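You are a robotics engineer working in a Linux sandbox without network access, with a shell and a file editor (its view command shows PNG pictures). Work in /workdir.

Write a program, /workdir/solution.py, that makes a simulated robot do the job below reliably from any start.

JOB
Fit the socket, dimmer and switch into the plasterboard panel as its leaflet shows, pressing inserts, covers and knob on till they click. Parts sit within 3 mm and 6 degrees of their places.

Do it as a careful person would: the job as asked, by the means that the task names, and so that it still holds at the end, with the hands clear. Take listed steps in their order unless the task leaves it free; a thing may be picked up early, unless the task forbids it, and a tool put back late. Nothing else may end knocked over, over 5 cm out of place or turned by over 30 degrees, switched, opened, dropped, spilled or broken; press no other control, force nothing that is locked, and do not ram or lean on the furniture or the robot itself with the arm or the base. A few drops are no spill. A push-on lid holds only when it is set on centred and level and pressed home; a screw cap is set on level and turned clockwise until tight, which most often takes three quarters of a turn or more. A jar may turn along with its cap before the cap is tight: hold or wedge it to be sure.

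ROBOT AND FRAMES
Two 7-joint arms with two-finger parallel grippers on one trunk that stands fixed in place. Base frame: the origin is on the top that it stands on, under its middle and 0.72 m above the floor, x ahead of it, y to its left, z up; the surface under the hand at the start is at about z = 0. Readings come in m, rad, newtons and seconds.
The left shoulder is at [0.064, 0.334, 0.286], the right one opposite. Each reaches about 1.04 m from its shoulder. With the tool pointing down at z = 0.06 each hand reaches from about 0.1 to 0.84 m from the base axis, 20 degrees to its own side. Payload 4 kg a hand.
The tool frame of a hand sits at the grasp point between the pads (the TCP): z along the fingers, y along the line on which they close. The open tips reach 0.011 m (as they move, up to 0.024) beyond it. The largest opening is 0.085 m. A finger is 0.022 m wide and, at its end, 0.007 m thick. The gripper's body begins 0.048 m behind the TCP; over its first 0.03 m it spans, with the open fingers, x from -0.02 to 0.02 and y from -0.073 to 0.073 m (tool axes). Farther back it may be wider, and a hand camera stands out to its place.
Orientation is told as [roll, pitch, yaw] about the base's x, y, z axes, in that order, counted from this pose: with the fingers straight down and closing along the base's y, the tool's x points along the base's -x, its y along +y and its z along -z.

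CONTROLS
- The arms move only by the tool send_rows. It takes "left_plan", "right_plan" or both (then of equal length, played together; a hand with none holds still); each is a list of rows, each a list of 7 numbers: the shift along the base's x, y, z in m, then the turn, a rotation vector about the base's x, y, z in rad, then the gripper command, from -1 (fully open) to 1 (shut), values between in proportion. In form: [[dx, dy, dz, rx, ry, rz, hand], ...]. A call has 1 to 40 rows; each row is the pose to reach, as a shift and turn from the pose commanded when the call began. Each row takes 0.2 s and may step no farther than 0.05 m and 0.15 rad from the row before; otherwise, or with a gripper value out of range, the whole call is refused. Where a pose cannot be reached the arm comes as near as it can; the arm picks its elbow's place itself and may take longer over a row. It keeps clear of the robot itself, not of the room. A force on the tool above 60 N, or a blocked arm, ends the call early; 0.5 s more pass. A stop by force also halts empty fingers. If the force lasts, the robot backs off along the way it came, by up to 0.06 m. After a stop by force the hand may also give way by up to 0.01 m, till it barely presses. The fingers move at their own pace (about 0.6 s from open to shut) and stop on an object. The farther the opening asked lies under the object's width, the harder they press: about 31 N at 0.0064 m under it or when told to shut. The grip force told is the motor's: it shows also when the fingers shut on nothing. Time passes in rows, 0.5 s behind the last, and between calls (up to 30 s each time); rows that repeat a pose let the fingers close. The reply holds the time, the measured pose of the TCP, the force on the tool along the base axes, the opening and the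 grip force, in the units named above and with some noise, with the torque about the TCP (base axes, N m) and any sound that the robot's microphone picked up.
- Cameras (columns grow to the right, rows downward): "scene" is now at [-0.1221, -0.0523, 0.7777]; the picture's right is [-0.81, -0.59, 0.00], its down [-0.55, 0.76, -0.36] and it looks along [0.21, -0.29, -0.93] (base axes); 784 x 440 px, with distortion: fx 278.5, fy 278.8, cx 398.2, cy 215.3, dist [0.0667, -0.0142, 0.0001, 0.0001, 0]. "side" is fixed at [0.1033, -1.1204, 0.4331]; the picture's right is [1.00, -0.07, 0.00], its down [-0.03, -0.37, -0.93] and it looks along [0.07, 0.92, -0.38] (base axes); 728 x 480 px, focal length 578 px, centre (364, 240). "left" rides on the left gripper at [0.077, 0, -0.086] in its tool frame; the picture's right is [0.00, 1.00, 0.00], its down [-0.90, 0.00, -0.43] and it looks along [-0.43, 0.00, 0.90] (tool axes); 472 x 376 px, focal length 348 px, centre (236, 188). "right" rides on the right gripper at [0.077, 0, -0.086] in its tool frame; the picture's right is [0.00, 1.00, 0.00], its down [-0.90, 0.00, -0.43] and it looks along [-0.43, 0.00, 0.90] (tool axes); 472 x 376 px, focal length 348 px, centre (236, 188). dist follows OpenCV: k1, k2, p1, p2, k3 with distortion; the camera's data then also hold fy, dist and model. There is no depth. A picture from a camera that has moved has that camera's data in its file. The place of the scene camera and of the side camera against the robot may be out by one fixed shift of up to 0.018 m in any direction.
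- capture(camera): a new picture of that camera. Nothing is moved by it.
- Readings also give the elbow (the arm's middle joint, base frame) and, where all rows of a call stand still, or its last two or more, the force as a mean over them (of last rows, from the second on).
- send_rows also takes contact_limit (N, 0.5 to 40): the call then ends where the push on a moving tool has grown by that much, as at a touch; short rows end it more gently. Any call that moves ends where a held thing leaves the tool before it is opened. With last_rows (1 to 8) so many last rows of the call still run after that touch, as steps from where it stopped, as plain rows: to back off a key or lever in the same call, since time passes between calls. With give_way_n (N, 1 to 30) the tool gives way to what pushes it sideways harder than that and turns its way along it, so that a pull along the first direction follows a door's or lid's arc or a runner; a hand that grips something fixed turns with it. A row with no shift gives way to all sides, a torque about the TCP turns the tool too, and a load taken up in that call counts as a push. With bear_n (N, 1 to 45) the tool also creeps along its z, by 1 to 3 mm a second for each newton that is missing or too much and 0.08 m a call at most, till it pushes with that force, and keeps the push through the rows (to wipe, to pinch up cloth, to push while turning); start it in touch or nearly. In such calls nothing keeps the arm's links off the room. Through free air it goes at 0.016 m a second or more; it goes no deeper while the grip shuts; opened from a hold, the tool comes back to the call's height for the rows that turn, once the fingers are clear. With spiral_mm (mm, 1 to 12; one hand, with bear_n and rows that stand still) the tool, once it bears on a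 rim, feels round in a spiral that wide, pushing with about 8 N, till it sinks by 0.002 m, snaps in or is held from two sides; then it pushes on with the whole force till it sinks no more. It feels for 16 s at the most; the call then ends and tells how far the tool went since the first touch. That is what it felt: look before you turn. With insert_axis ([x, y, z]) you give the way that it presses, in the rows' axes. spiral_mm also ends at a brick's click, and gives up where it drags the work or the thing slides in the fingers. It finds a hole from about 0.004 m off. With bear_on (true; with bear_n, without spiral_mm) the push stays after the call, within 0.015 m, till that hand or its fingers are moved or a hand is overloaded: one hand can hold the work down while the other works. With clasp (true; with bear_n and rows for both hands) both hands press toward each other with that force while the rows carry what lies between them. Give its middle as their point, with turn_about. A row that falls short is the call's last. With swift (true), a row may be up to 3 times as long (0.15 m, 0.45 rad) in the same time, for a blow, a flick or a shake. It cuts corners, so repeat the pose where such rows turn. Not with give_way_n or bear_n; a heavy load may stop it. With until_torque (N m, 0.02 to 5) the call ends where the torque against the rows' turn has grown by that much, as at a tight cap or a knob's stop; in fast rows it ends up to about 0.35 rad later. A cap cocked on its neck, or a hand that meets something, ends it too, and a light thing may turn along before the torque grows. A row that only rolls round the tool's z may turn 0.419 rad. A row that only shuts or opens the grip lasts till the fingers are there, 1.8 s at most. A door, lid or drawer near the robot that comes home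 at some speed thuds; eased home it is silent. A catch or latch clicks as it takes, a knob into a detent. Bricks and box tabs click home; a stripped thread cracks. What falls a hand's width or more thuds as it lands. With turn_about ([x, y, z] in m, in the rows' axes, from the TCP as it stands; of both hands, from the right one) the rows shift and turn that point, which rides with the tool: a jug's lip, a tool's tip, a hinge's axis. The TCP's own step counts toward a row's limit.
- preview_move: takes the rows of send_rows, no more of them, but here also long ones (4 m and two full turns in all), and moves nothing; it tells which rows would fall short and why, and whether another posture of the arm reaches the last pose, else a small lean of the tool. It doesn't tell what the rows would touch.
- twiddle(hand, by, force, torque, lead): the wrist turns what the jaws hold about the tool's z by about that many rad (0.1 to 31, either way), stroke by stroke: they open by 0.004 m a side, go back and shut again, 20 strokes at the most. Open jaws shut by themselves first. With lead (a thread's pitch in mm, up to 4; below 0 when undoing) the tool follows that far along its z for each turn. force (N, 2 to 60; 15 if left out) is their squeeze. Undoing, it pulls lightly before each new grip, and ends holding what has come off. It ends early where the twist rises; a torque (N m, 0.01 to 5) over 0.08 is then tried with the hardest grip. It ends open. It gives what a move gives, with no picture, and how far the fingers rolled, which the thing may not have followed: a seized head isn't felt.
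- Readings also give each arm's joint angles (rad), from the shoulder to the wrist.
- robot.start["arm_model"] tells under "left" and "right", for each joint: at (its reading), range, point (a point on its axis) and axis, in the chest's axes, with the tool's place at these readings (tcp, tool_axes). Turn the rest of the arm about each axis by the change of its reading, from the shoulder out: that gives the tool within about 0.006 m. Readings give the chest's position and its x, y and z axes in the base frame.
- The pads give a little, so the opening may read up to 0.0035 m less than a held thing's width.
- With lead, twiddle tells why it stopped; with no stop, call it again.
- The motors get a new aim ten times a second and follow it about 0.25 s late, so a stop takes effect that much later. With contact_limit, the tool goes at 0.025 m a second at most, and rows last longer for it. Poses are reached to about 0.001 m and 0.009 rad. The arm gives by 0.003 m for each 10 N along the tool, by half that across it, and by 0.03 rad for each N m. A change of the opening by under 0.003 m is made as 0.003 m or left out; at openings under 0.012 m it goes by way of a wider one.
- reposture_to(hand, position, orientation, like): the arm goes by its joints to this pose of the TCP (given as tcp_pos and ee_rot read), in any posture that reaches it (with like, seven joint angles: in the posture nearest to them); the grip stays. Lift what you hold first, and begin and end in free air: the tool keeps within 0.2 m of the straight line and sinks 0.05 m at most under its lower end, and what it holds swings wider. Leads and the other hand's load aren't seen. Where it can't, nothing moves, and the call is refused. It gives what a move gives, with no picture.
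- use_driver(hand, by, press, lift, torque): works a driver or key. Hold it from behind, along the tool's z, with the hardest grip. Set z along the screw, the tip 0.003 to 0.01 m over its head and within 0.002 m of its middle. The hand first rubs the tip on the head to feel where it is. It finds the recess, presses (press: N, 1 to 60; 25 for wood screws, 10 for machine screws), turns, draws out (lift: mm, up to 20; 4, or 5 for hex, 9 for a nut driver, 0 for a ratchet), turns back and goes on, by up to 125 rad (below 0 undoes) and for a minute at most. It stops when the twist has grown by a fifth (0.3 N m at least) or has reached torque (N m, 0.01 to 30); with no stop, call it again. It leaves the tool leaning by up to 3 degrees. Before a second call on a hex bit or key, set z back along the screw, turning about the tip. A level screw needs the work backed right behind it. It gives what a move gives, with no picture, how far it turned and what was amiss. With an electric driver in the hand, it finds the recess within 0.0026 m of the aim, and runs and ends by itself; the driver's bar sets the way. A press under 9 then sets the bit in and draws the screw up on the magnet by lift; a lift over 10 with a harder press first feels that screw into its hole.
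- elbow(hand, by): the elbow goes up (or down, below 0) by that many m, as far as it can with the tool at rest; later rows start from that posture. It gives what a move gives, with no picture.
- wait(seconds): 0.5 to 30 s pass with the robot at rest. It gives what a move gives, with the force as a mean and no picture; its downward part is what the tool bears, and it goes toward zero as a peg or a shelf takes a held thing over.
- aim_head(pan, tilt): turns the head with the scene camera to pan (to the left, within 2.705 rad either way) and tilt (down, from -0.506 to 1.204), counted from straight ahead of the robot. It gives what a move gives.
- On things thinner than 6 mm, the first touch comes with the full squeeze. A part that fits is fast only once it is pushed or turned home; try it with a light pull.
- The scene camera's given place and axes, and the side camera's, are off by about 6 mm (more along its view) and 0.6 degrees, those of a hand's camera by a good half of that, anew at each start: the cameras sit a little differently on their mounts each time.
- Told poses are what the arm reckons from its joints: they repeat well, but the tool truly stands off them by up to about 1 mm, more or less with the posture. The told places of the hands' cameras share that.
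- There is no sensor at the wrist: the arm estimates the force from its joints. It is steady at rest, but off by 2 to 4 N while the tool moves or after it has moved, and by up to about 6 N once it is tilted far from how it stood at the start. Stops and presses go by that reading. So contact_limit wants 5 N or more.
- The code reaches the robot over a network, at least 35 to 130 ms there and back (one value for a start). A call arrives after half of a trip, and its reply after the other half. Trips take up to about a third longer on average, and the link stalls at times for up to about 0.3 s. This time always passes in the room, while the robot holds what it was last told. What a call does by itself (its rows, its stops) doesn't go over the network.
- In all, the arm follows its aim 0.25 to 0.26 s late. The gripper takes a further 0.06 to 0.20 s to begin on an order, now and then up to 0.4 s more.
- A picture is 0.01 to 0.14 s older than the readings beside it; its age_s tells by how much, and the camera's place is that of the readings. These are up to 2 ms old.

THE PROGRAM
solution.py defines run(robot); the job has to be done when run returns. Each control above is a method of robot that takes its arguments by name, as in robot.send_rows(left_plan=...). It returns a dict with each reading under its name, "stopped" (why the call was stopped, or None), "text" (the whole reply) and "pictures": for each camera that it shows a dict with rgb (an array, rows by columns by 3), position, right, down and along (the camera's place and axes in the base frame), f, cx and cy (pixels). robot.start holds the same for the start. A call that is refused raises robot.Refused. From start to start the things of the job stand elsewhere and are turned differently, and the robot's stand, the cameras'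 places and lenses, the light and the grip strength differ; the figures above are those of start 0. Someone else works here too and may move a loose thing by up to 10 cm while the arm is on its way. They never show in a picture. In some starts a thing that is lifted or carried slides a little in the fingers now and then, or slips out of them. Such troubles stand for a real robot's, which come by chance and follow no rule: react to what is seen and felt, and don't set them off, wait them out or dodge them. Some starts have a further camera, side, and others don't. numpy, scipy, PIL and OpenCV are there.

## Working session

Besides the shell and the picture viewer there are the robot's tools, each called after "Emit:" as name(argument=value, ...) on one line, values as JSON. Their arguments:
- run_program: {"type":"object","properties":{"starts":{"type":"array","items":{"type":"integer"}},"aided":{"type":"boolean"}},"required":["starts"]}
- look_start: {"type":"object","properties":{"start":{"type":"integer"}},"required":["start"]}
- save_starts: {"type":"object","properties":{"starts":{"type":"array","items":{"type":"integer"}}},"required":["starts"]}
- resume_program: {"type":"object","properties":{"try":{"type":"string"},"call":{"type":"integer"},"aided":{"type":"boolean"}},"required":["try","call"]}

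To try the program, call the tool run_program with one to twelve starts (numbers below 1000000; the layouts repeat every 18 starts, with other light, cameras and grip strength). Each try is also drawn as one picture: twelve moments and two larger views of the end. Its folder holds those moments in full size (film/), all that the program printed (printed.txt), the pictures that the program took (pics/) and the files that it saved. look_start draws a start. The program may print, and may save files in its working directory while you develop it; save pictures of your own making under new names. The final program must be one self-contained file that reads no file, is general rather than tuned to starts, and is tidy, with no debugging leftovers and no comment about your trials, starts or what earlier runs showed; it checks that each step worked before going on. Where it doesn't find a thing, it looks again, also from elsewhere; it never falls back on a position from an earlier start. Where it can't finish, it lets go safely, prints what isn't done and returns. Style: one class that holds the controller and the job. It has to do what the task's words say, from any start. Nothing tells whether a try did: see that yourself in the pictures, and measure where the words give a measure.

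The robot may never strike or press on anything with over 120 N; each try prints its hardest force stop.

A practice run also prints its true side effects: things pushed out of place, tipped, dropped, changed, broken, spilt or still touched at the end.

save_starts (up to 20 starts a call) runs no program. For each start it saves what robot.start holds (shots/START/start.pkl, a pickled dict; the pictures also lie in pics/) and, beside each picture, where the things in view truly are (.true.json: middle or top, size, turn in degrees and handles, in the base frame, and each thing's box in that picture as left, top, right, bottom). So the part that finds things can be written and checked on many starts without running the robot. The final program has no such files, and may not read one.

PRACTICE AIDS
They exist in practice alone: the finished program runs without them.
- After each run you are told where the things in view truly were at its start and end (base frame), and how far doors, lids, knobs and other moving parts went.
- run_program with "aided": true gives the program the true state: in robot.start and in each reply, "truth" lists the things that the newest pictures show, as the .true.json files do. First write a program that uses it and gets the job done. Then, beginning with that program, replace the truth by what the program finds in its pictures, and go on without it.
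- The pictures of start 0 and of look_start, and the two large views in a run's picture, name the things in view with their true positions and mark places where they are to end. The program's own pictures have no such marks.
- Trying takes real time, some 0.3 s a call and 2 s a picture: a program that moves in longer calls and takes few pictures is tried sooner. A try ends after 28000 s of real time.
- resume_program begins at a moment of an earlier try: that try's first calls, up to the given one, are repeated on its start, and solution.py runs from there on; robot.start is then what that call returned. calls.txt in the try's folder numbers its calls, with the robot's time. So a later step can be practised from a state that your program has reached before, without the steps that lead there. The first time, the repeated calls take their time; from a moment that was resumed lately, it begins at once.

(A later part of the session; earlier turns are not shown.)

View /workdir/runs/076_start301/film.png

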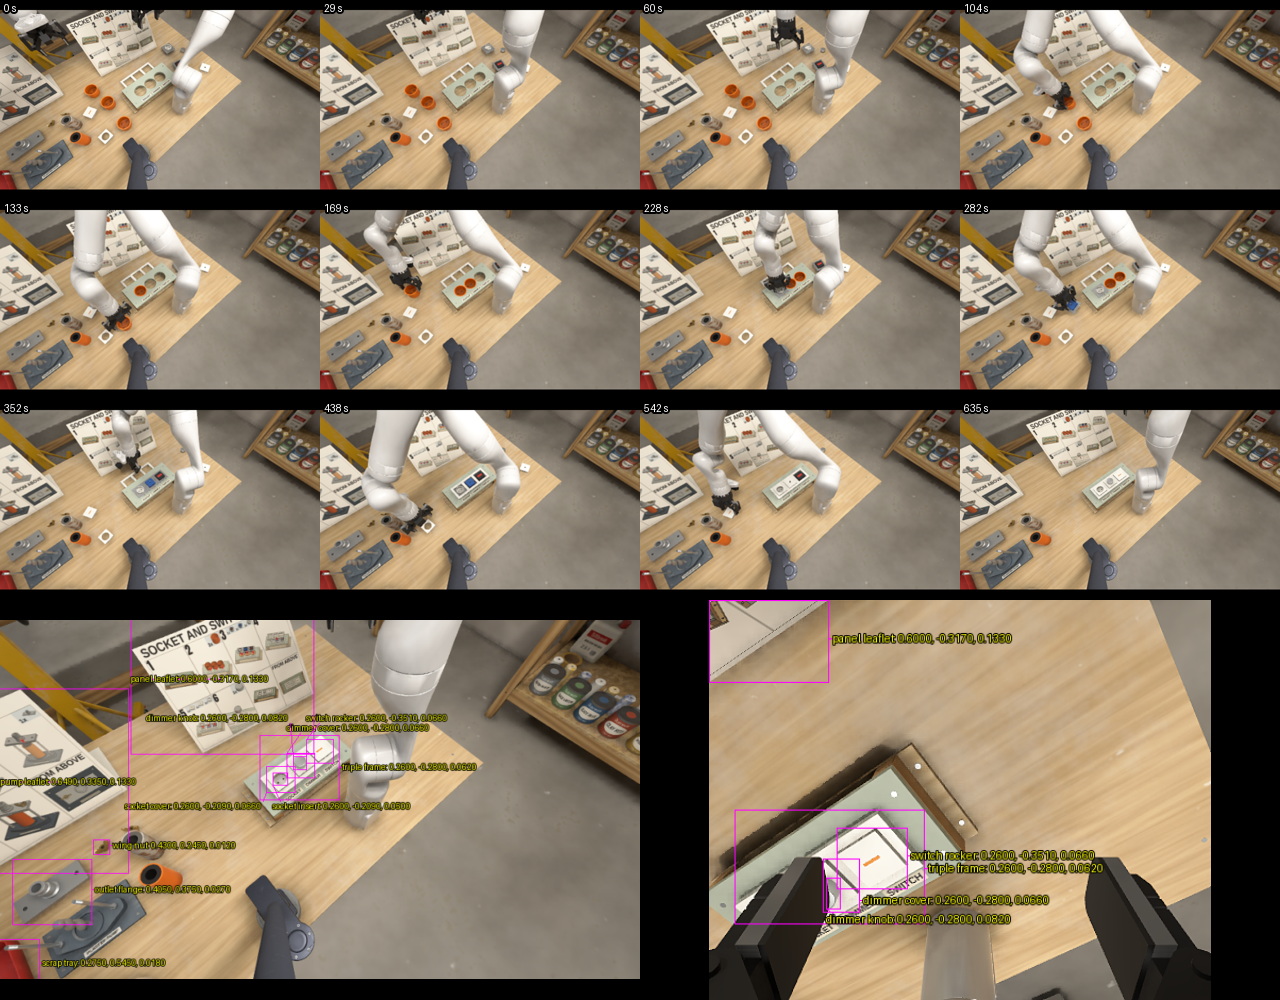

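View /workdir/runs/076_start305/film.png

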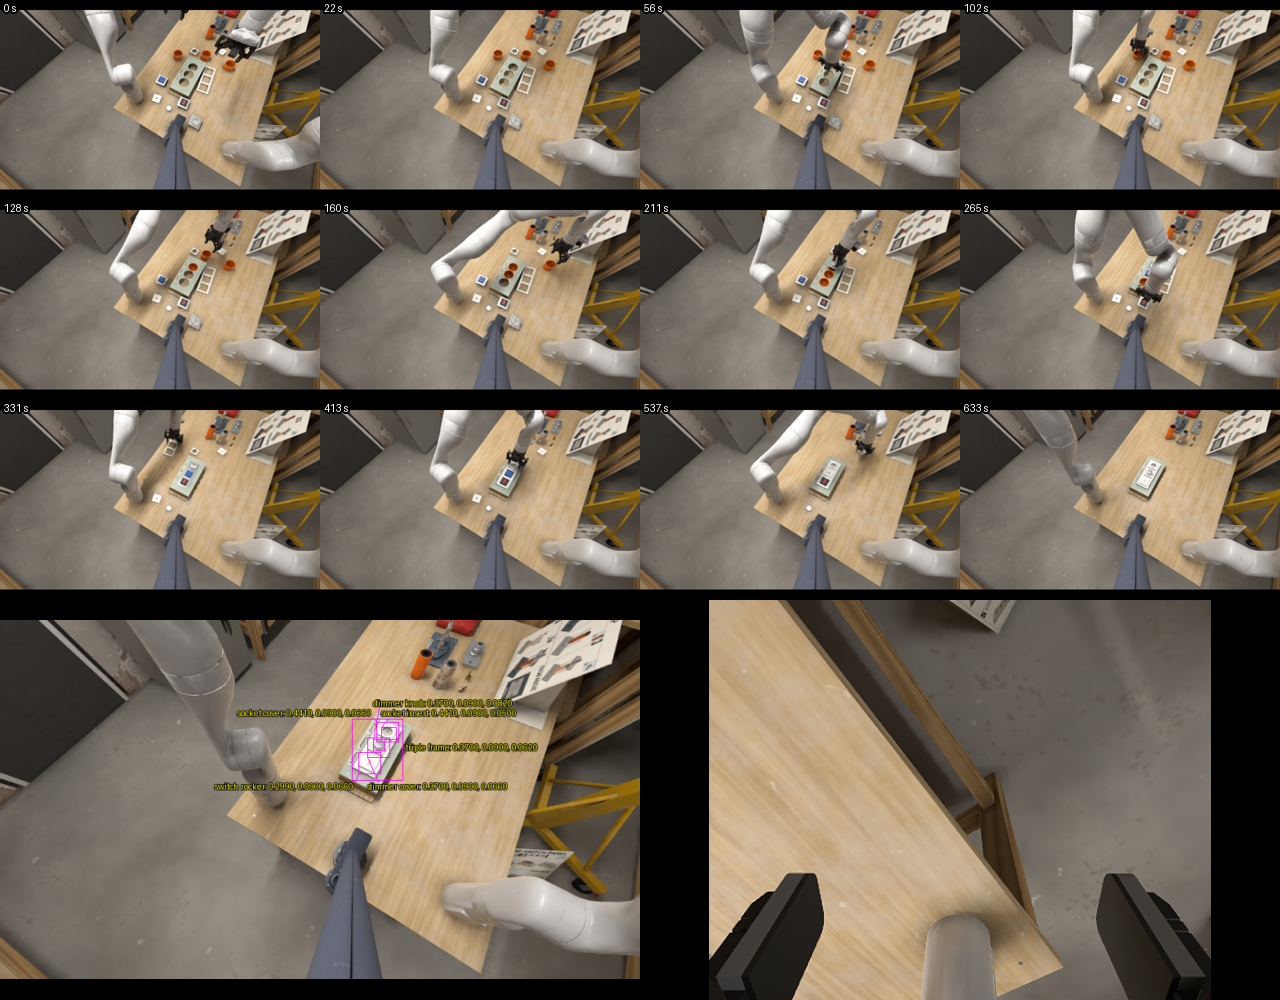

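Emit:
run_program(starts=[48,312,313,314,315,316,317,318,319,320,321,322], aided=false)

```text
start 48: the program ran to its end; ended at 1600 s after 763 calls; force stops 0; side effects: none; picture: runs/077_start48/film.png
truly, at the start (base frame, m): wall box middle [0.143, -0.103, 0.024], turned -122.0 degrees; wall box middle [0.308, -0.041, 0.024], turned -112.0 degrees; wall box middle [0.431, -0.083, 0.024], turned -92.0 degrees; triple frame middle [0.406, -0.264, 0.006], turned -82.0 degrees; socket insert middle [0.43, -0.489, 0.02], turned -112.0 degrees; dimmer insert middle [0.143, -0.494, 0.028], turned -87.0 degrees; switch insert middle [0.301, -0.52, 0.02], turned -99.0 degrees; socket cover middle [0.144, 0.073, 0.007], turned -118.0 degrees; dimmer cover middle [0.134, -0.617, 0.007], turned -97.0 degrees; switch rocker middle [0.413, 0.039, 0.007], turned -83.0 degrees; dimmer knob middle [0.311, -0.652, 0.008], turned -84.0 degrees; panel leaflet middle [0.613, -0.261, 0.133], turned -95.0 degrees; worn stator middle [0.34, 0.155, 0.05], turned -90.0 degrees; wing nut middle [0.43, 0.17, 0.012], turned -120.0 degrees; new stator middle [0.24, 0.16, 0.05], turned -90.0 degrees
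truly, at the end (base frame, m): wall box middle [0.26, -0.281, 0.034], turned -90.0 degrees; wall box middle [0.26, -0.352, 0.034], turned -88.0 degrees; wall box middle [0.26, -0.209, 0.034], turned -87.0 degrees; triple frame middle [0.26, -0.28, 0.062], turned -90.0 degrees; socket insert middle [0.26, -0.209, 0.05], turned -89.0 degrees; dimmer insert middle [0.26, -0.28, 0.057], turned -90.0 degrees; switch insert middle [0.26, -0.351, 0.05], turned -89.0 degrees; socket cover middle [0.26, -0.209, 0.066], turned -89.0 degrees; dimmer cover middle [0.26, -0.28, 0.066], turned -90.0 degrees; switch rocker middle [0.26, -0.351, 0.066], turned -90.0 degrees; dimmer knob middle [0.26, -0.28, 0.082], turned -128.0 degrees; scrap tray middle [0.275, 0.545, 0.018], turned -90.0 degrees; outlet flange middle [0.405, 0.375, 0.027], turned -87.0 degrees; pump leaflet middle [0.649, 0.335, 0.133], turned -90.0 degrees; wing nut middle [0.43, 0.245, 0.012], turned -70.0 degrees
socket insert: it was not between the fingers
frame: it slipped out of the fingers
frame: it slipped out of the fingers

start 312: the program ran to its end; ended at 897 s after 504 calls; force stops 0; side effects: none; picture: runs/077_start312/film.png
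truly, at the start (base frame, m): wall box middle [0.102, -0.103, 0.024], turned -100.0 degrees; wall box middle [0.241, -0.052, 0.024], turned -104.0 degrees; wall box middle [0.465, -0.031, 0.024], turned -129.0 degrees; triple frame middle [0.425, -0.243, 0.006], turned -86.0 degrees; socket insert middle [0.404, -0.492, 0.02], turned -108.0 degrees; switch insert middle [0.283, -0.513, 0.02], turned -113.0 degrees; socket cover middle [0.118, 0.009, 0.007], turned -104.0 degrees; dimmer cover middle [0.293, -0.646, 0.007], turned -98.0 degrees; switch rocker middle [0.367, 0.049, 0.007], turned -80.0 degrees; dimmer knob middle [0.412, -0.617, 0.008], turned -86.0 degrees; panel leaflet middle [0.614, -0.32, 0.133], turned -96.0 degrees; worn stator middle [0.34, 0.155, 0.05], turned -90.0 degrees; wing nut middle [0.43, 0.17, 0.012], turned -120.0 degrees; new stator middle [0.24, 0.16, 0.05], turned -90.0 degrees; wing nut middle [0.43, 0.245, 0.012], turned -70.0 degrees
truly, at the end (base frame, m): wall box middle [0.26, -0.351, 0.034], turned -91.0 degrees; wall box middle [0.26, -0.209, 0.034], turned -91.0 degrees; wall box middle [0.26, -0.28, 0.034], turned -93.0 degrees; triple frame middle [0.26, -0.28, 0.062], turned -90.0 degrees; socket insert middle [0.26, -0.209, 0.05], turned -91.0 degrees; switch insert middle [0.26, -0.351, 0.05], turned -90.0 degrees; socket cover middle [0.26, -0.209, 0.066], turned -90.0 degrees; dimmer cover middle [0.26, -0.28, 0.066], turned -90.0 degrees; switch rocker middle [0.26, -0.351, 0.066], turned -90.0 degrees; dimmer knob middle [0.26, -0.28, 0.082], turned -41.0 degrees; scrap tray middle [0.275, 0.545, 0.018], turned -90.0 degrees; outlet flange middle [0.405, 0.375, 0.027], turned -87.0 degrees; panel leaflet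 middle [0.614, -0.32, 0.133], turned -96.0 degrees; pump leaflet middle [0.649, 0.335, 0.133], turned -90.0 degrees; wing nut middle [0.43, 0.245, 0.012], turned -70.0 degrees
dimmer insert: it slipped out of the fingers
socket cover: it was not between the fingers

start 313: the program ran to its end; ended at 791 s after 472 calls; force stops 0; side effects: none; picture: runs/077_start313/film.png
truly, at the start (base frame, m): wall box middle [0.218, -0.06, 0.024], turned -80.0 degrees; wall box middle [0.329, -0.056, 0.024], turned -81.0 degrees; wall box middle [0.436, -0.042, 0.024], turned -116.0 degrees; triple frame middle [0.421, -0.285, 0.006], turned -86.0 degrees; socket insert middle [0.383, -0.48, 0.02], turned -88.0 degrees; switch insert middle [0.259, -0.483, 0.02], turned -81.0 degrees; socket cover middle [0.151, 0.04, 0.007], turned -116.0 degrees; dimmer cover middle [0.251, -0.601, 0.007], turned -63.0 degrees; switch rocker middle [0.317, 0.07, 0.007], turned -55.0 degrees; dimmer knob middle [0.336, -0.657, 0.008], turned -100.0 degrees; worn stator middle [0.34, 0.155, 0.05], turned -90.0 degrees; panel leaflet middle [0.606, -0.246, 0.133], turned -93.0 degrees; wing nut middle [0.43, 0.17, 0.012], turned -120.0 degrees; new stator middle [0.24, 0.16, 0.05], turned -90.0 degrees; wing nut middle [0.43, 0.245, 0.012], turned -70.0 degrees
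truly, at the end (base frame, m): wall box middle [0.26, -0.208, 0.034], turned -90.0 degrees; wall box middle [0.26, -0.28, 0.034], turned -90.0 degrees; wall box middle [0.26, -0.351, 0.034], turned -89.0 degrees; triple frame middle [0.26, -0.28, 0.062], turned -90.0 degrees; socket insert middle [0.26, -0.209, 0.05], turned -90.0 degrees; switch insert middle [0.26, -0.351, 0.05], turned -90.0 degrees; socket cover middle [0.26, -0.209, 0.066], turned -90.0 degrees; dimmer cover middle [0.26, -0.28, 0.066], turned -91.0 degrees; switch rocker middle [0.26, -0.351, 0.066], turned -90.0 degrees; dimmer knob middle [0.26, -0.28, 0.082], turned -168.0 degrees; scrap tray middle [0.275, 0.545, 0.018], turned -90.0 degrees; outlet flange middle [0.405, 0.375, 0.027], turned -87.0 degrees; pump leaflet middle [0.649, 0.335, 0.133], turned -90.0 degrees; wing nut middle [0.43, 0.245, 0.012], turned -70.0 degrees
switch insert: it slipped out of the fingers
switch rocker: it slipped out of the fingers

start 314: the program ran to its end; ended at 580 s after 380 calls; force stops 0; side effects: none; picture: runs/077_start314/film.png
truly, at the start (base frame, m): wall box middle [0.128, -0.122, 0.024], turned -89.0 degrees; wall box middle [0.335, -0.038, 0.024], turned -105.0 degrees; wall box middle [0.485, -0.095, 0.024], turned -90.0 degrees; triple frame middle [0.44, -0.271, 0.006], turned -126.0 degrees; socket insert middle [0.439, -0.564, 0.02], turned -83.0 degrees; dimmer insert middle [0.088, -0.439, 0.028], turned -72.0 degrees; switch insert middle [0.329, -0.493, 0.02], turned -111.0 degrees; socket cover middle [0.33, 0.066, 0.007], turned -120.0 degrees; dimmer cover middle [0.119, -0.633, 0.007], turned -70.0 degrees; switch rocker middle [0.241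, -0.031, 0.007], turned -91.0 degrees; dimmer knob middle [0.359, -0.583, 0.008], turned -120.0 degrees; worn stator middle [0.34, 0.155, 0.05], turned -90.0 degrees; panel leaflet middle [0.658, -0.312, 0.133], turned -91.0 degrees; wing nut middle [0.43, 0.17, 0.012], turned -120.0 degrees; new stator middle [0.24, 0.16, 0.05], turned -90.0 degrees
truly, at the end (base frame, m): wall box middle [0.26, -0.351, 0.034], turned -89.0 degrees; wall box middle [0.26, -0.279, 0.034], turned -91.0 degrees; wall box middle [0.26, -0.209, 0.034], turned -91.0 degrees; triple frame middle [0.26, -0.281, 0.062], turned -90.0 degrees; socket insert middle [0.26, -0.209, 0.05], turned -91.0 degrees; dimmer insert middle [0.26, -0.28, 0.057], turned -90.0 degrees; switch insert middle [0.26, -0.351, 0.05], turned -89.0 degrees; socket cover middle [0.26, -0.209, 0.066], turned -90.0 degrees; dimmer cover middle [0.26, -0.28, 0.066], turned -90.0 degrees; switch rocker middle [0.26, -0.351, 0.066], turned -90.0 degrees; dimmer knob middle [0.26, -0.28, 0.082], turned -76.0 degrees; scrap tray middle [0.275, 0.545, 0.018], turned -90.0 degrees; outlet flange middle [0.405, 0.375, 0.027], turned -87.0 degrees; pump leaflet middle [0.649, 0.335, 0.133], turned -90.0 degrees; wing nut middle [0.43, 0.245, 0.012], turned -70.0 degrees; panel leaflet middle [0.658, -0.312, 0.133], turned -91.0 degrees

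start 315: the program ran to its end; ended at 542 s after 363 calls; force stops 0; side effects: none; picture: runs/077_start315/film.png
truly, at the start (base frame, m): wall box middle [0.149, -0.064, 0.024], turned -121.0 degrees; wall box middle [0.277, -0.059, 0.024], turned -111.0 degrees; wall box middle [0.413, -0.004, 0.024], turned -113.0 degrees; triple frame middle [0.436, -0.275, 0.006], turned -106.0 degrees; socket insert middle [0.516, -0.481, 0.02], turned -106.0 degrees; dimmer insert middle [0.148, -0.511, 0.028], turned -119.0 degrees; switch insert middle [0.315, -0.532, 0.02], turned -101.0 degrees; socket cover middle [0.113, 0.061, 0.007], turned -119.0 degrees; dimmer cover middle [0.168, -0.633, 0.007], turned -102.0 degrees; switch rocker middle [0.31, 0.039, 0.007], turned -98.0 degrees; dimmer knob middle [0.371, -0.652, 0.008], turned -104.0 degrees; panel leaflet middle [0.629, -0.173, 0.133], turned -89.0 degrees; wing nut middle [0.43, 0.17, 0.012], turned -120.0 degrees; worn stator middle [0.34, 0.155, 0.05], turned -90.0 degrees; wing nut middle [0.43, 0.245, 0.012], turned -70.0 degrees; pump leaflet middle [0.649, 0.335, 0.133], turned -90.0 degrees
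truly, at the end (base frame, m): wall box middle [0.26, -0.28, 0.034], turned -91.0 degrees; wall box middle [0.26, -0.209, 0.034], turned -91.0 degrees; wall box middle [0.26, -0.351, 0.034], turned -90.0 degrees; triple frame middle [0.26, -0.28, 0.062], turned -90.0 degrees; socket insert middle [0.26, -0.209, 0.05], turned -90.0 degrees; dimmer insert middle [0.26, -0.28, 0.057], turned -90.0 degrees; switch insert middle [0.26, -0.351, 0.05], turned -90.0 degrees; socket cover middle [0.26, -0.209, 0.066], turned -90.0 degrees; dimmer cover middle [0.26, -0.28, 0.066], turned -90.0 degrees; switch rocker middle [0.26, -0.351, 0.066], turned -90.0 degrees; dimmer knob middle [0.26, -0.28, 0.082], turned -82.0 degrees; scrap tray middle [0.275, 0.545, 0.018], turned -90.0 degrees; outlet flange middle [0.405, 0.375, 0.027], turned -87.0 degrees; pump leaflet middle [0.649, 0.335, 0.133], turned -90.0 degrees; wing nut middle [0.43, 0.245, 0.012], turned -70.0 degrees

start 316: the program ran to its end; ended at 1008 s after 559 calls; force stops 0; side effects: none; picture: runs/077_start316/film.png
truly, at the start (base frame, m): wall box middle [0.122, -0.024, 0.024], turned -74.0 degrees; wall box middle [0.247, -0.057, 0.024], turned -79.0 degrees; wall box middle [0.405, -0.066, 0.024], turned -58.0 degrees; triple frame middle [0.406, -0.356, 0.006], turned -81.0 degrees; socket insert middle [0.458, -0.546, 0.02], turned -100.0 degrees; dimmer insert middle [0.144, -0.468, 0.028], turned -67.0 degrees; switch insert middle [0.246, -0.526, 0.02], turned -94.0 degrees; socket cover middle [0.224, 0.072, 0.007], turned -108.0 degrees; dimmer cover middle [0.32, -0.649, 0.007], turned -95.0 degrees; switch rocker middle [0.361, 0.033, 0.007], turned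 -75.0 degrees; dimmer knob middle [0.366, -0.534, 0.008], turned -121.0 degrees; panel leaflet middle [0.596, -0.15, 0.133], turned -85.0 degrees; worn stator middle [0.34, 0.155, 0.05], turned -90.0 degrees; wing nut middle [0.43, 0.17, 0.012], turned -120.0 degrees; new stator middle [0.24, 0.16, 0.05], turned -90.0 degrees
truly, at the end (base frame, m): wall box middle [0.26, -0.351, 0.034], turned -91.0 degrees; wall box middle [0.26, -0.28, 0.034], turned -90.0 degrees; triple frame middle [0.26, -0.28, 0.062], turned -90.0 degrees; socket insert middle [0.26, -0.209, 0.05], turned -89.0 degrees; dimmer insert middle [0.26, -0.28, 0.057], turned -90.0 degrees; switch insert middle [0.26, -0.351, 0.05], turned -90.0 degrees; socket cover middle [0.26, -0.209, 0.066], turned -90.0 degrees; dimmer cover middle [0.26, -0.28, 0.066], turned -90.0 degrees; switch rocker middle [0.26, -0.351, 0.066], turned -89.0 degrees; dimmer knob middle [0.26, -0.28, 0.082], turned -53.0 degrees; scrap tray middle [0.275, 0.545, 0.018], turned -90.0 degrees; outlet flange middle [0.405, 0.375, 0.027], turned -87.0 degrees; pump leaflet middle [0.649, 0.335, 0.133], turned -90.0 degrees; wing nut middle [0.43, 0.245, 0.012], turned -70.0 degrees
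socket insert: it was not between the fingers
socket insert: it is not home
frame: it slipped out of the fingers

start 317: the program ran to its end; ended at 679 s after 444 calls; force stops 0; side effects: none; picture: runs/077_start317/film.png
truly, at the start (base frame, m): wall box middle [0.129, -0.036, 0.024], turned -91.0 degrees; wall box middle [0.235, -0.032, 0.024], turned -100.0 degrees; wall box middle [0.425, -0.04, 0.024], turned -87.0 degrees; triple frame middle [0.413, -0.228, 0.006], turned -77.0 degrees; socket insert middle [0.413, -0.478, 0.02], turned -76.0 degrees; dimmer insert middle [0.191, -0.481, 0.028], turned -100.0 degrees; switch insert middle [0.314, -0.525, 0.02], turned -86.0 degrees; socket cover middle [0.243, 0.083, 0.007], turned -112.0 degrees; dimmer cover middle [0.173, -0.626, 0.007], turned -113.0 degrees; switch rocker middle [0.361, 0.052, 0.007], turned -62.0 degrees; dimmer knob middle [0.438, -0.563, 0.008], turned -65.0 degrees; worn stator middle [0.34, 0.155, 0.05], turned -90.0 degrees; panel leaflet middle [0.621, -0.321, 0.133], turned -88.0 degrees; wing nut middle [0.43, 0.17, 0.012], turned -120.0 degrees; new stator middle [0.24, 0.16, 0.05], turned -90.0 degrees
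truly, at the end (base frame, m): wall box middle [0.26, -0.352, 0.034], turned -89.0 degrees; wall box middle [0.26, -0.279, 0.034], turned -92.0 degrees; wall box middle [0.26, -0.209, 0.034], turned -90.0 degrees; triple frame middle [0.26, -0.28, 0.062], turned -90.0 degrees; socket insert middle [0.26, -0.209, 0.05], turned -90.0 degrees; dimmer insert middle [0.26, -0.28, 0.057], turned -90.0 degrees; switch insert middle [0.26, -0.351, 0.05], turned -90.0 degrees; socket cover middle [0.26, -0.209, 0.066], turned -90.0 degrees; dimmer cover middle [0.26, -0.28, 0.066], turned -90.0 degrees; switch rocker middle [0.26, -0.351, 0.066], turned -90.0 degrees; dimmer knob middle [0.26, -0.28, 0.082], turned -20.0 degrees; scrap tray middle [0.275, 0.545, 0.018], turned -90.0 degrees; outlet flange middle [0.405, 0.375, 0.027], turned -87.0 degrees; panel leaflet middle [0.621, -0.321, 0.133], turned -88.0 degrees; pump leaflet middle [0.649, 0.335, 0.133], turned -90.0 degrees; wing nut middle [0.43, 0.245, 0.012], turned -70.0 degrees
socket cover: it slipped out of the fingers

start 318: the program ran to its end; ended at 588 s after 379 calls; force stops 0; side effects: none; picture: runs/077_start318/film.png
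truly, at the start (base frame, m): wall box middle [0.143, -0.103, 0.024], turned -122.0 degrees; wall box middle [0.308, -0.041, 0.024], turned -112.0 degrees; wall box middle [0.431, -0.083, 0.024], turned -92.0 degrees; triple frame middle [0.406, -0.264, 0.006], turned -82.0 degrees; socket insert middle [0.43, -0.489, 0.02], turned -112.0 degrees; dimmer insert middle [0.143, -0.494, 0.028], turned -87.0 degrees; switch insert middle [0.301, -0.52, 0.02], turned -99.0 degrees; socket cover middle [0.144, 0.073, 0.007], turned -118.0 degrees; dimmer cover middle [0.134, -0.617, 0.007], turned -97.0 degrees; switch rocker middle [0.413, 0.039, 0.007], turned -83.0 degrees; dimmer knob middle [0.311, -0.652, 0.008], turned -84.0 degrees; worn stator middle [0.34, 0.155, 0.05], turned -90.0 degrees; panel leaflet middle [0.613, -0.261, 0.133], turned -95.0 degrees; wing nut middle [0.43, 0.17, 0.012], turned -120.0 degrees; new stator middle [0.24, 0.16, 0.05], turned -90.0 degrees; wing nut middle [0.43, 0.245, 0.012], turned -70.0 degrees
truly, at the end (base frame, m): wall box middle [0.26, -0.351, 0.034], turned -91.0 degrees; wall box middle [0.26, -0.279, 0.034], turned -91.0 degrees; wall box middle [0.26, -0.208, 0.034], turned -91.0 degrees; triple frame middle [0.26, -0.28, 0.062], turned -90.0 degrees; socket insert middle [0.26, -0.209, 0.05], turned -90.0 degrees; dimmer insert middle [0.26, -0.28, 0.057], turned -89.0 degrees; switch insert middle [0.26, -0.351, 0.05], turned -90.0 degrees; socket cover middle [0.26, -0.209, 0.066], turned -90.0 degrees; dimmer cover middle [0.26, -0.28, 0.066], turned -89.0 degrees; switch rocker middle [0.26, -0.351, 0.066], turned -90.0 degrees; dimmer knob middle [0.26, -0.28, 0.082], turned -84.0 degrees; scrap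 tray middle [0.275, 0.545, 0.018], turned -90.0 degrees; outlet flange middle [0.405, 0.375, 0.027], turned -87.0 degrees; pump leaflet middle [0.649, 0.335, 0.133], turned -90.0 degrees; wing nut middle [0.43, 0.245, 0.012], turned -70.0 degrees; panel leaflet middle [0.613, -0.261, 0.133], turned -95.0 degrees

start 319: the program ran to its end; ended at 728 s after 447 calls; force stops 0; side effects: none; picture: runs/077_start319/film.png
truly, at the start (base frame, m): wall box middle [0.174, -0.035, 0.024], turned -103.0 degrees; wall box middle [0.329, -0.036, 0.024], turned -92.0 degrees; wall box middle [0.452, -0.008, 0.024], turned -72.0 degrees; triple frame middle [0.375, -0.276, 0.006], turned -89.0 degrees; socket insert middle [0.407, -0.552, 0.02], turned -96.0 degrees; dimmer insert middle [0.151, -0.443, 0.028], turned -70.0 degrees; switch insert middle [0.258, -0.514, 0.02], turned -102.0 degrees; socket cover middle [0.189, 0.074, 0.007], turned -80.0 degrees; dimmer cover middle [0.143, -0.633, 0.007], turned -65.0 degrees; switch rocker middle [0.356, 0.069, 0.007], turned -61.0 degrees; dimmer knob middle [0.342, -0.63, 0.008], turned -82.0 degrees; worn stator middle [0.34, 0.155, 0.05], turned -90.0 degrees; wing nut middle [0.43, 0.17, 0.012], turned -120.0 degrees; new stator middle [0.24, 0.16, 0.05], turned -90.0 degrees; panel leaflet middle [0.6, -0.317, 0.133], turned -95.0 degrees; wing nut middle [0.43, 0.245, 0.012], turned -70.0 degrees
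truly, at the end (base frame, m): wall box middle [0.26, -0.28, 0.034], turned -91.0 degrees; wall box middle [0.259, -0.209, 0.034], turned -89.0 degrees; wall box middle [0.26, -0.351, 0.034], turned -92.0 degrees; triple frame middle [0.26, -0.28, 0.062], turned -90.0 degrees; socket insert middle [0.26, -0.209, 0.05], turned -91.0 degrees; dimmer insert middle [0.26, -0.28, 0.057], turned -89.0 degrees; switch insert middle [0.26, -0.351, 0.05], turned -90.0 degrees; socket cover middle [0.26, -0.209, 0.066], turned -90.0 degrees; dimmer cover middle [0.26, -0.28, 0.066], turned -90.0 degrees; switch rocker middle [0.26, -0.351, 0.066], turned -90.0 degrees; dimmer knob middle [0.26, -0.28, 0.082], turned -81.0 degrees; scrap tray middle [0.275, 0.545, 0.018], turned -90.0 degrees; outlet flange middle [0.405, 0.375, 0.027], turned -87.0 degrees; panel leaflet middle [0.6, -0.317, 0.133], turned -95.0 degrees; pump leaflet middle [0.649, 0.335, 0.133], turned -90.0 degrees; wing nut middle [0.43, 0.245, 0.012], turned -70.0 degrees
switch rocker: it slipped out of the fingers

start 320: the program ran to its end; ended at 632 s after 417 calls; force stops 0; side effects: none; picture: runs/077_start320/film.png
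truly, at the start (base frame, m): wall box middle [0.122, -0.167, 0.024], turned -54.0 degrees; wall box middle [0.239, -0.073, 0.024], turned -101.0 degrees; wall box middle [0.407, -0.035, 0.024], turned -76.0 degrees; triple frame middle [0.383, -0.213, 0.006], turned -96.0 degrees; socket insert middle [0.484, -0.533, 0.02], turned -83.0 degrees; dimmer insert middle [0.123, -0.485, 0.028], turned -85.0 degrees; switch insert middle [0.325, -0.481, 0.02], turned -98.0 degrees; socket cover middle [0.1, -0.026, 0.007], turned -73.0 degrees; dimmer cover middle [0.181, -0.575, 0.007], turned -92.0 degrees; switch rocker middle [0.388, 0.067, 0.007], turned -118.0 degrees; dimmer knob middle [0.309, -0.605, 0.008], turned -115.0 degrees; panel leaflet middle [0.595, -0.217, 0.133], turned -94.0 degrees; wing nut middle [0.43, 0.17, 0.012], turned -120.0 degrees; worn stator middle [0.34, 0.155, 0.05], turned -90.0 degrees; wing nut middle [0.43, 0.245, 0.012], turned -70.0 degrees; new stator middle [0.24, 0.16, 0.05], turned -90.0 degrees
truly, at the end (base frame, m): wall box middle [0.26, -0.351, 0.034], turned -87.0 degrees; wall box middle [0.26, -0.279, 0.034], turned -93.0 degrees; wall box middle [0.26, -0.21, 0.034], turned -91.0 degrees; triple frame middle [0.26, -0.28, 0.062], turned -90.0 degrees; socket insert middle [0.26, -0.209, 0.05], turned -90.0 degrees; dimmer insert middle [0.26, -0.28, 0.057], turned -89.0 degrees; switch insert middle [0.26, -0.351, 0.05], turned -90.0 degrees; socket cover middle [0.26, -0.209, 0.066], turned -90.0 degrees; dimmer cover middle [0.26, -0.28, 0.066], turned -90.0 degrees; switch rocker middle [0.26, -0.351, 0.066], turned -90.0 degrees; dimmer knob middle [0.26, -0.28, 0.082], turned -70.0 degrees; scrap tray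 middle [0.275, 0.545, 0.018], turned -90.0 degrees; outlet flange middle [0.405, 0.375, 0.027], turned -87.0 degrees; pump leaflet middle [0.649, 0.335, 0.133], turned -90.0 degrees; wing nut middle [0.43, 0.245, 0.012], turned -70.0 degrees

start 321: the program ran to its end; ended at 567 s after 388 calls; force stops 0; side effects: none; picture: runs/077_start321/film.png
truly, at the start (base frame, m): wall box middle [0.109, -0.064, 0.024], turned -97.0 degrees; wall box middle [0.287, -0.068, 0.024], turned -100.0 degrees; wall box middle [0.416, -0.037, 0.024], turned -84.0 degrees; triple frame middle [0.409, -0.351, 0.006], turned -89.0 degrees; socket insert middle [0.395, -0.585, 0.02], turned -85.0 degrees; dimmer insert middle [0.169, -0.504, 0.028], turned -83.0 degrees; switch insert middle [0.294, -0.497, 0.02], turned -107.0 degrees; socket cover middle [0.247, 0.026, 0.007], turned -54.0 degrees; dimmer cover middle [0.221, -0.596, 0.007], turned -88.0 degrees; switch rocker middle [0.393, 0.051, 0.007], turned -74.0 degrees; dimmer knob middle [0.315, -0.632, 0.008], turned -95.0 degrees; panel leaflet middle [0.656, -0.266, 0.133], turned -93.0 degrees; wing nut middle [0.43, 0.17, 0.012], turned -120.0 degrees; worn stator middle [0.34, 0.155, 0.05], turned -90.0 degrees; wing nut middle [0.43, 0.245, 0.012], turned -70.0 degrees; new stator middle [0.24, 0.16, 0.05], turned -90.0 degrees
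truly, at the end (base frame, m): wall box middle [0.26, -0.351, 0.034], turned -89.0 degrees; wall box middle [0.26, -0.28, 0.034], turned -91.0 degrees; wall box middle [0.259, -0.209, 0.034], turned -90.0 degrees; triple frame middle [0.26, -0.28, 0.062], turned -90.0 degrees; socket insert middle [0.26, -0.209, 0.05], turned -90.0 degrees; dimmer insert middle [0.26, -0.28, 0.057], turned -90.0 degrees; switch insert middle [0.26, -0.351, 0.05], turned -90.0 degrees; socket cover middle [0.26, -0.209, 0.066], turned -90.0 degrees; dimmer cover middle [0.26, -0.28, 0.066], turned -90.0 degrees; switch rocker middle [0.26, -0.351, 0.066], turned -90.0 degrees; dimmer knob middle [0.26, -0.28, 0.082], turned -168.0 degrees; scrap tray middle [0.275, 0.545, 0.018], turned -90.0 degrees; outlet flange middle [0.405, 0.375, 0.027], turned -87.0 degrees; pump leaflet middle [0.649, 0.335, 0.133], turned -90.0 degrees; wing nut middle [0.43, 0.245, 0.012], turned -70.0 degrees

start 322: the program ran to its end; ended at 733 s after 464 calls; force stops 0; side effects: none; picture: runs/077_start322/film.png
truly, at the start (base frame, m): wall box middle [0.108, -0.063, 0.024], turned -84.0 degrees; wall box middle [0.274, -0.042, 0.024], turned -107.0 degrees; wall box middle [0.408, -0.056, 0.024], turned -81.0 degrees; triple frame middle [0.402, -0.233, 0.006], turned -82.0 degrees; socket insert middle [0.434, -0.559, 0.02], turned -73.0 degrees; dimmer insert middle [0.181, -0.495, 0.028], turned -118.0 degrees; switch insert middle [0.329, -0.503, 0.02], turned -104.0 degrees; socket cover middle [0.175, 0.038, 0.007], turned -101.0 degrees; dimmer cover middle [0.196, -0.601, 0.007], turned -99.0 degrees; switch rocker middle [0.31, 0.063, 0.007], turned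 -78.0 degrees; dimmer knob middle [0.352, -0.597, 0.008], turned -116.0 degrees; panel leaflet middle [0.628, -0.233, 0.133], turned -100.0 degrees; worn stator middle [0.34, 0.155, 0.05], turned -90.0 degrees; wing nut middle [0.43, 0.17, 0.012], turned -120.0 degrees; new stator middle [0.24, 0.16, 0.05], turned -90.0 degrees
truly, at the end (base frame, m): wall box middle [0.26, -0.351, 0.034], turned -90.0 degrees; wall box middle [0.26, -0.28, 0.034], turned -88.0 degrees; wall box middle [0.26, -0.209, 0.034], turned -90.0 degrees; triple frame middle [0.26, -0.28, 0.062], turned -90.0 degrees; socket insert middle [0.26, -0.209, 0.05], turned -89.0 degrees; dimmer insert middle [0.26, -0.28, 0.057], turned -90.0 degrees; switch insert middle [0.26, -0.351, 0.05], turned -90.0 degrees; socket cover middle [0.26, -0.209, 0.066], turned -90.0 degrees; dimmer cover middle [0.26, -0.28, 0.066], turned -90.0 degrees; switch rocker middle [0.26, -0.351, 0.066], turned -89.0 degrees; dimmer knob middle [0.26, -0.28, 0.082], turned -49.0 degrees; scrap tray middle [0.275, 0.545, 0.018], turned -90.0 degrees; outlet flange middle [0.405, 0.375, 0.027], turned -87.0 degrees; pump leaflet middle [0.649, 0.335, 0.133], turned -90.0 degrees; wing nut middle [0.43, 0.245, 0.012], turned -70.0 degrees
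socket insert: it was not between the fingers
socket insert: it is not home
```

```bash
cd /workdir && cmp solution.py runs/077_start322/solution.py && cmp solution.py runs/076_start300/solution.py && echo same; for s in 48 312 313 316 322; do echo "== $s"; cat runs/077_start$s/printed.txt; ls runs/077_start$s/film | tr '\n' ' '; echo; ls runs/077_start$s/pics | wc -l; done; head -5 runs/077_start322/calls.txt
```

```text
same
== 48
socket insert: it was not between the fingers
frame: it slipped out of the fingers
frame: it slipped out of the fingers
00_0s.png 01_40s.png 02_107s.png 03_152s.png 04_217s.png 05_319s.png 06_518s.png 07_730s.png 08_903s.png 09_1111s.png 10_1383s.png 11_1600s.png 
300
== 312
dimmer insert: it slipped out of the fingers
socket cover: it was not between the fingers
00_0s.png 01_26s.png 02_89s.png 03_115s.png 04_146s.png 05_206s.png 06_258s.png 07_380s.png 08_475s.png 09_588s.png 10_810s.png 11_897s.png 
214
== 313
switch insert: it slipped out of the fingers
switch rocker: it slipped out of the fingers
00_0s.png 01_26s.png 02_59s.png 03_113s.png 04_146s.png 05_184s.png 06_232s.png 07_291s.png 08_360s.png 09_533s.png 10_660s.png 11_791s.png 
186
== 316
socket insert: it was not between the fingers
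socket insert: it is not home
frame: it slipped out of the fingers
00_0s.png 01_22s.png 02_90s.png 03_116s.png 04_152s.png 05_217s.png 06_304s.png 07_433s.png 08_536s.png 09_675s.png 10_932s.png 11_1008s.png 
224
== 322
socket insert: it was not between the fingers
socket insert: it is not home
00_0s.png 01_22s.png 02_65s.png 03_105s.png 04_134s.png 05_167s.png 06_221s.png 07_301s.png 08_372s.png 09_461s.png 10_601s.png 11_733s.png 
190
1 8.5 s send_rows
2 14.7 s send_rows
3 14.8 s capture
4 15.7 s preview_move
5 18.8 s send_rows
```

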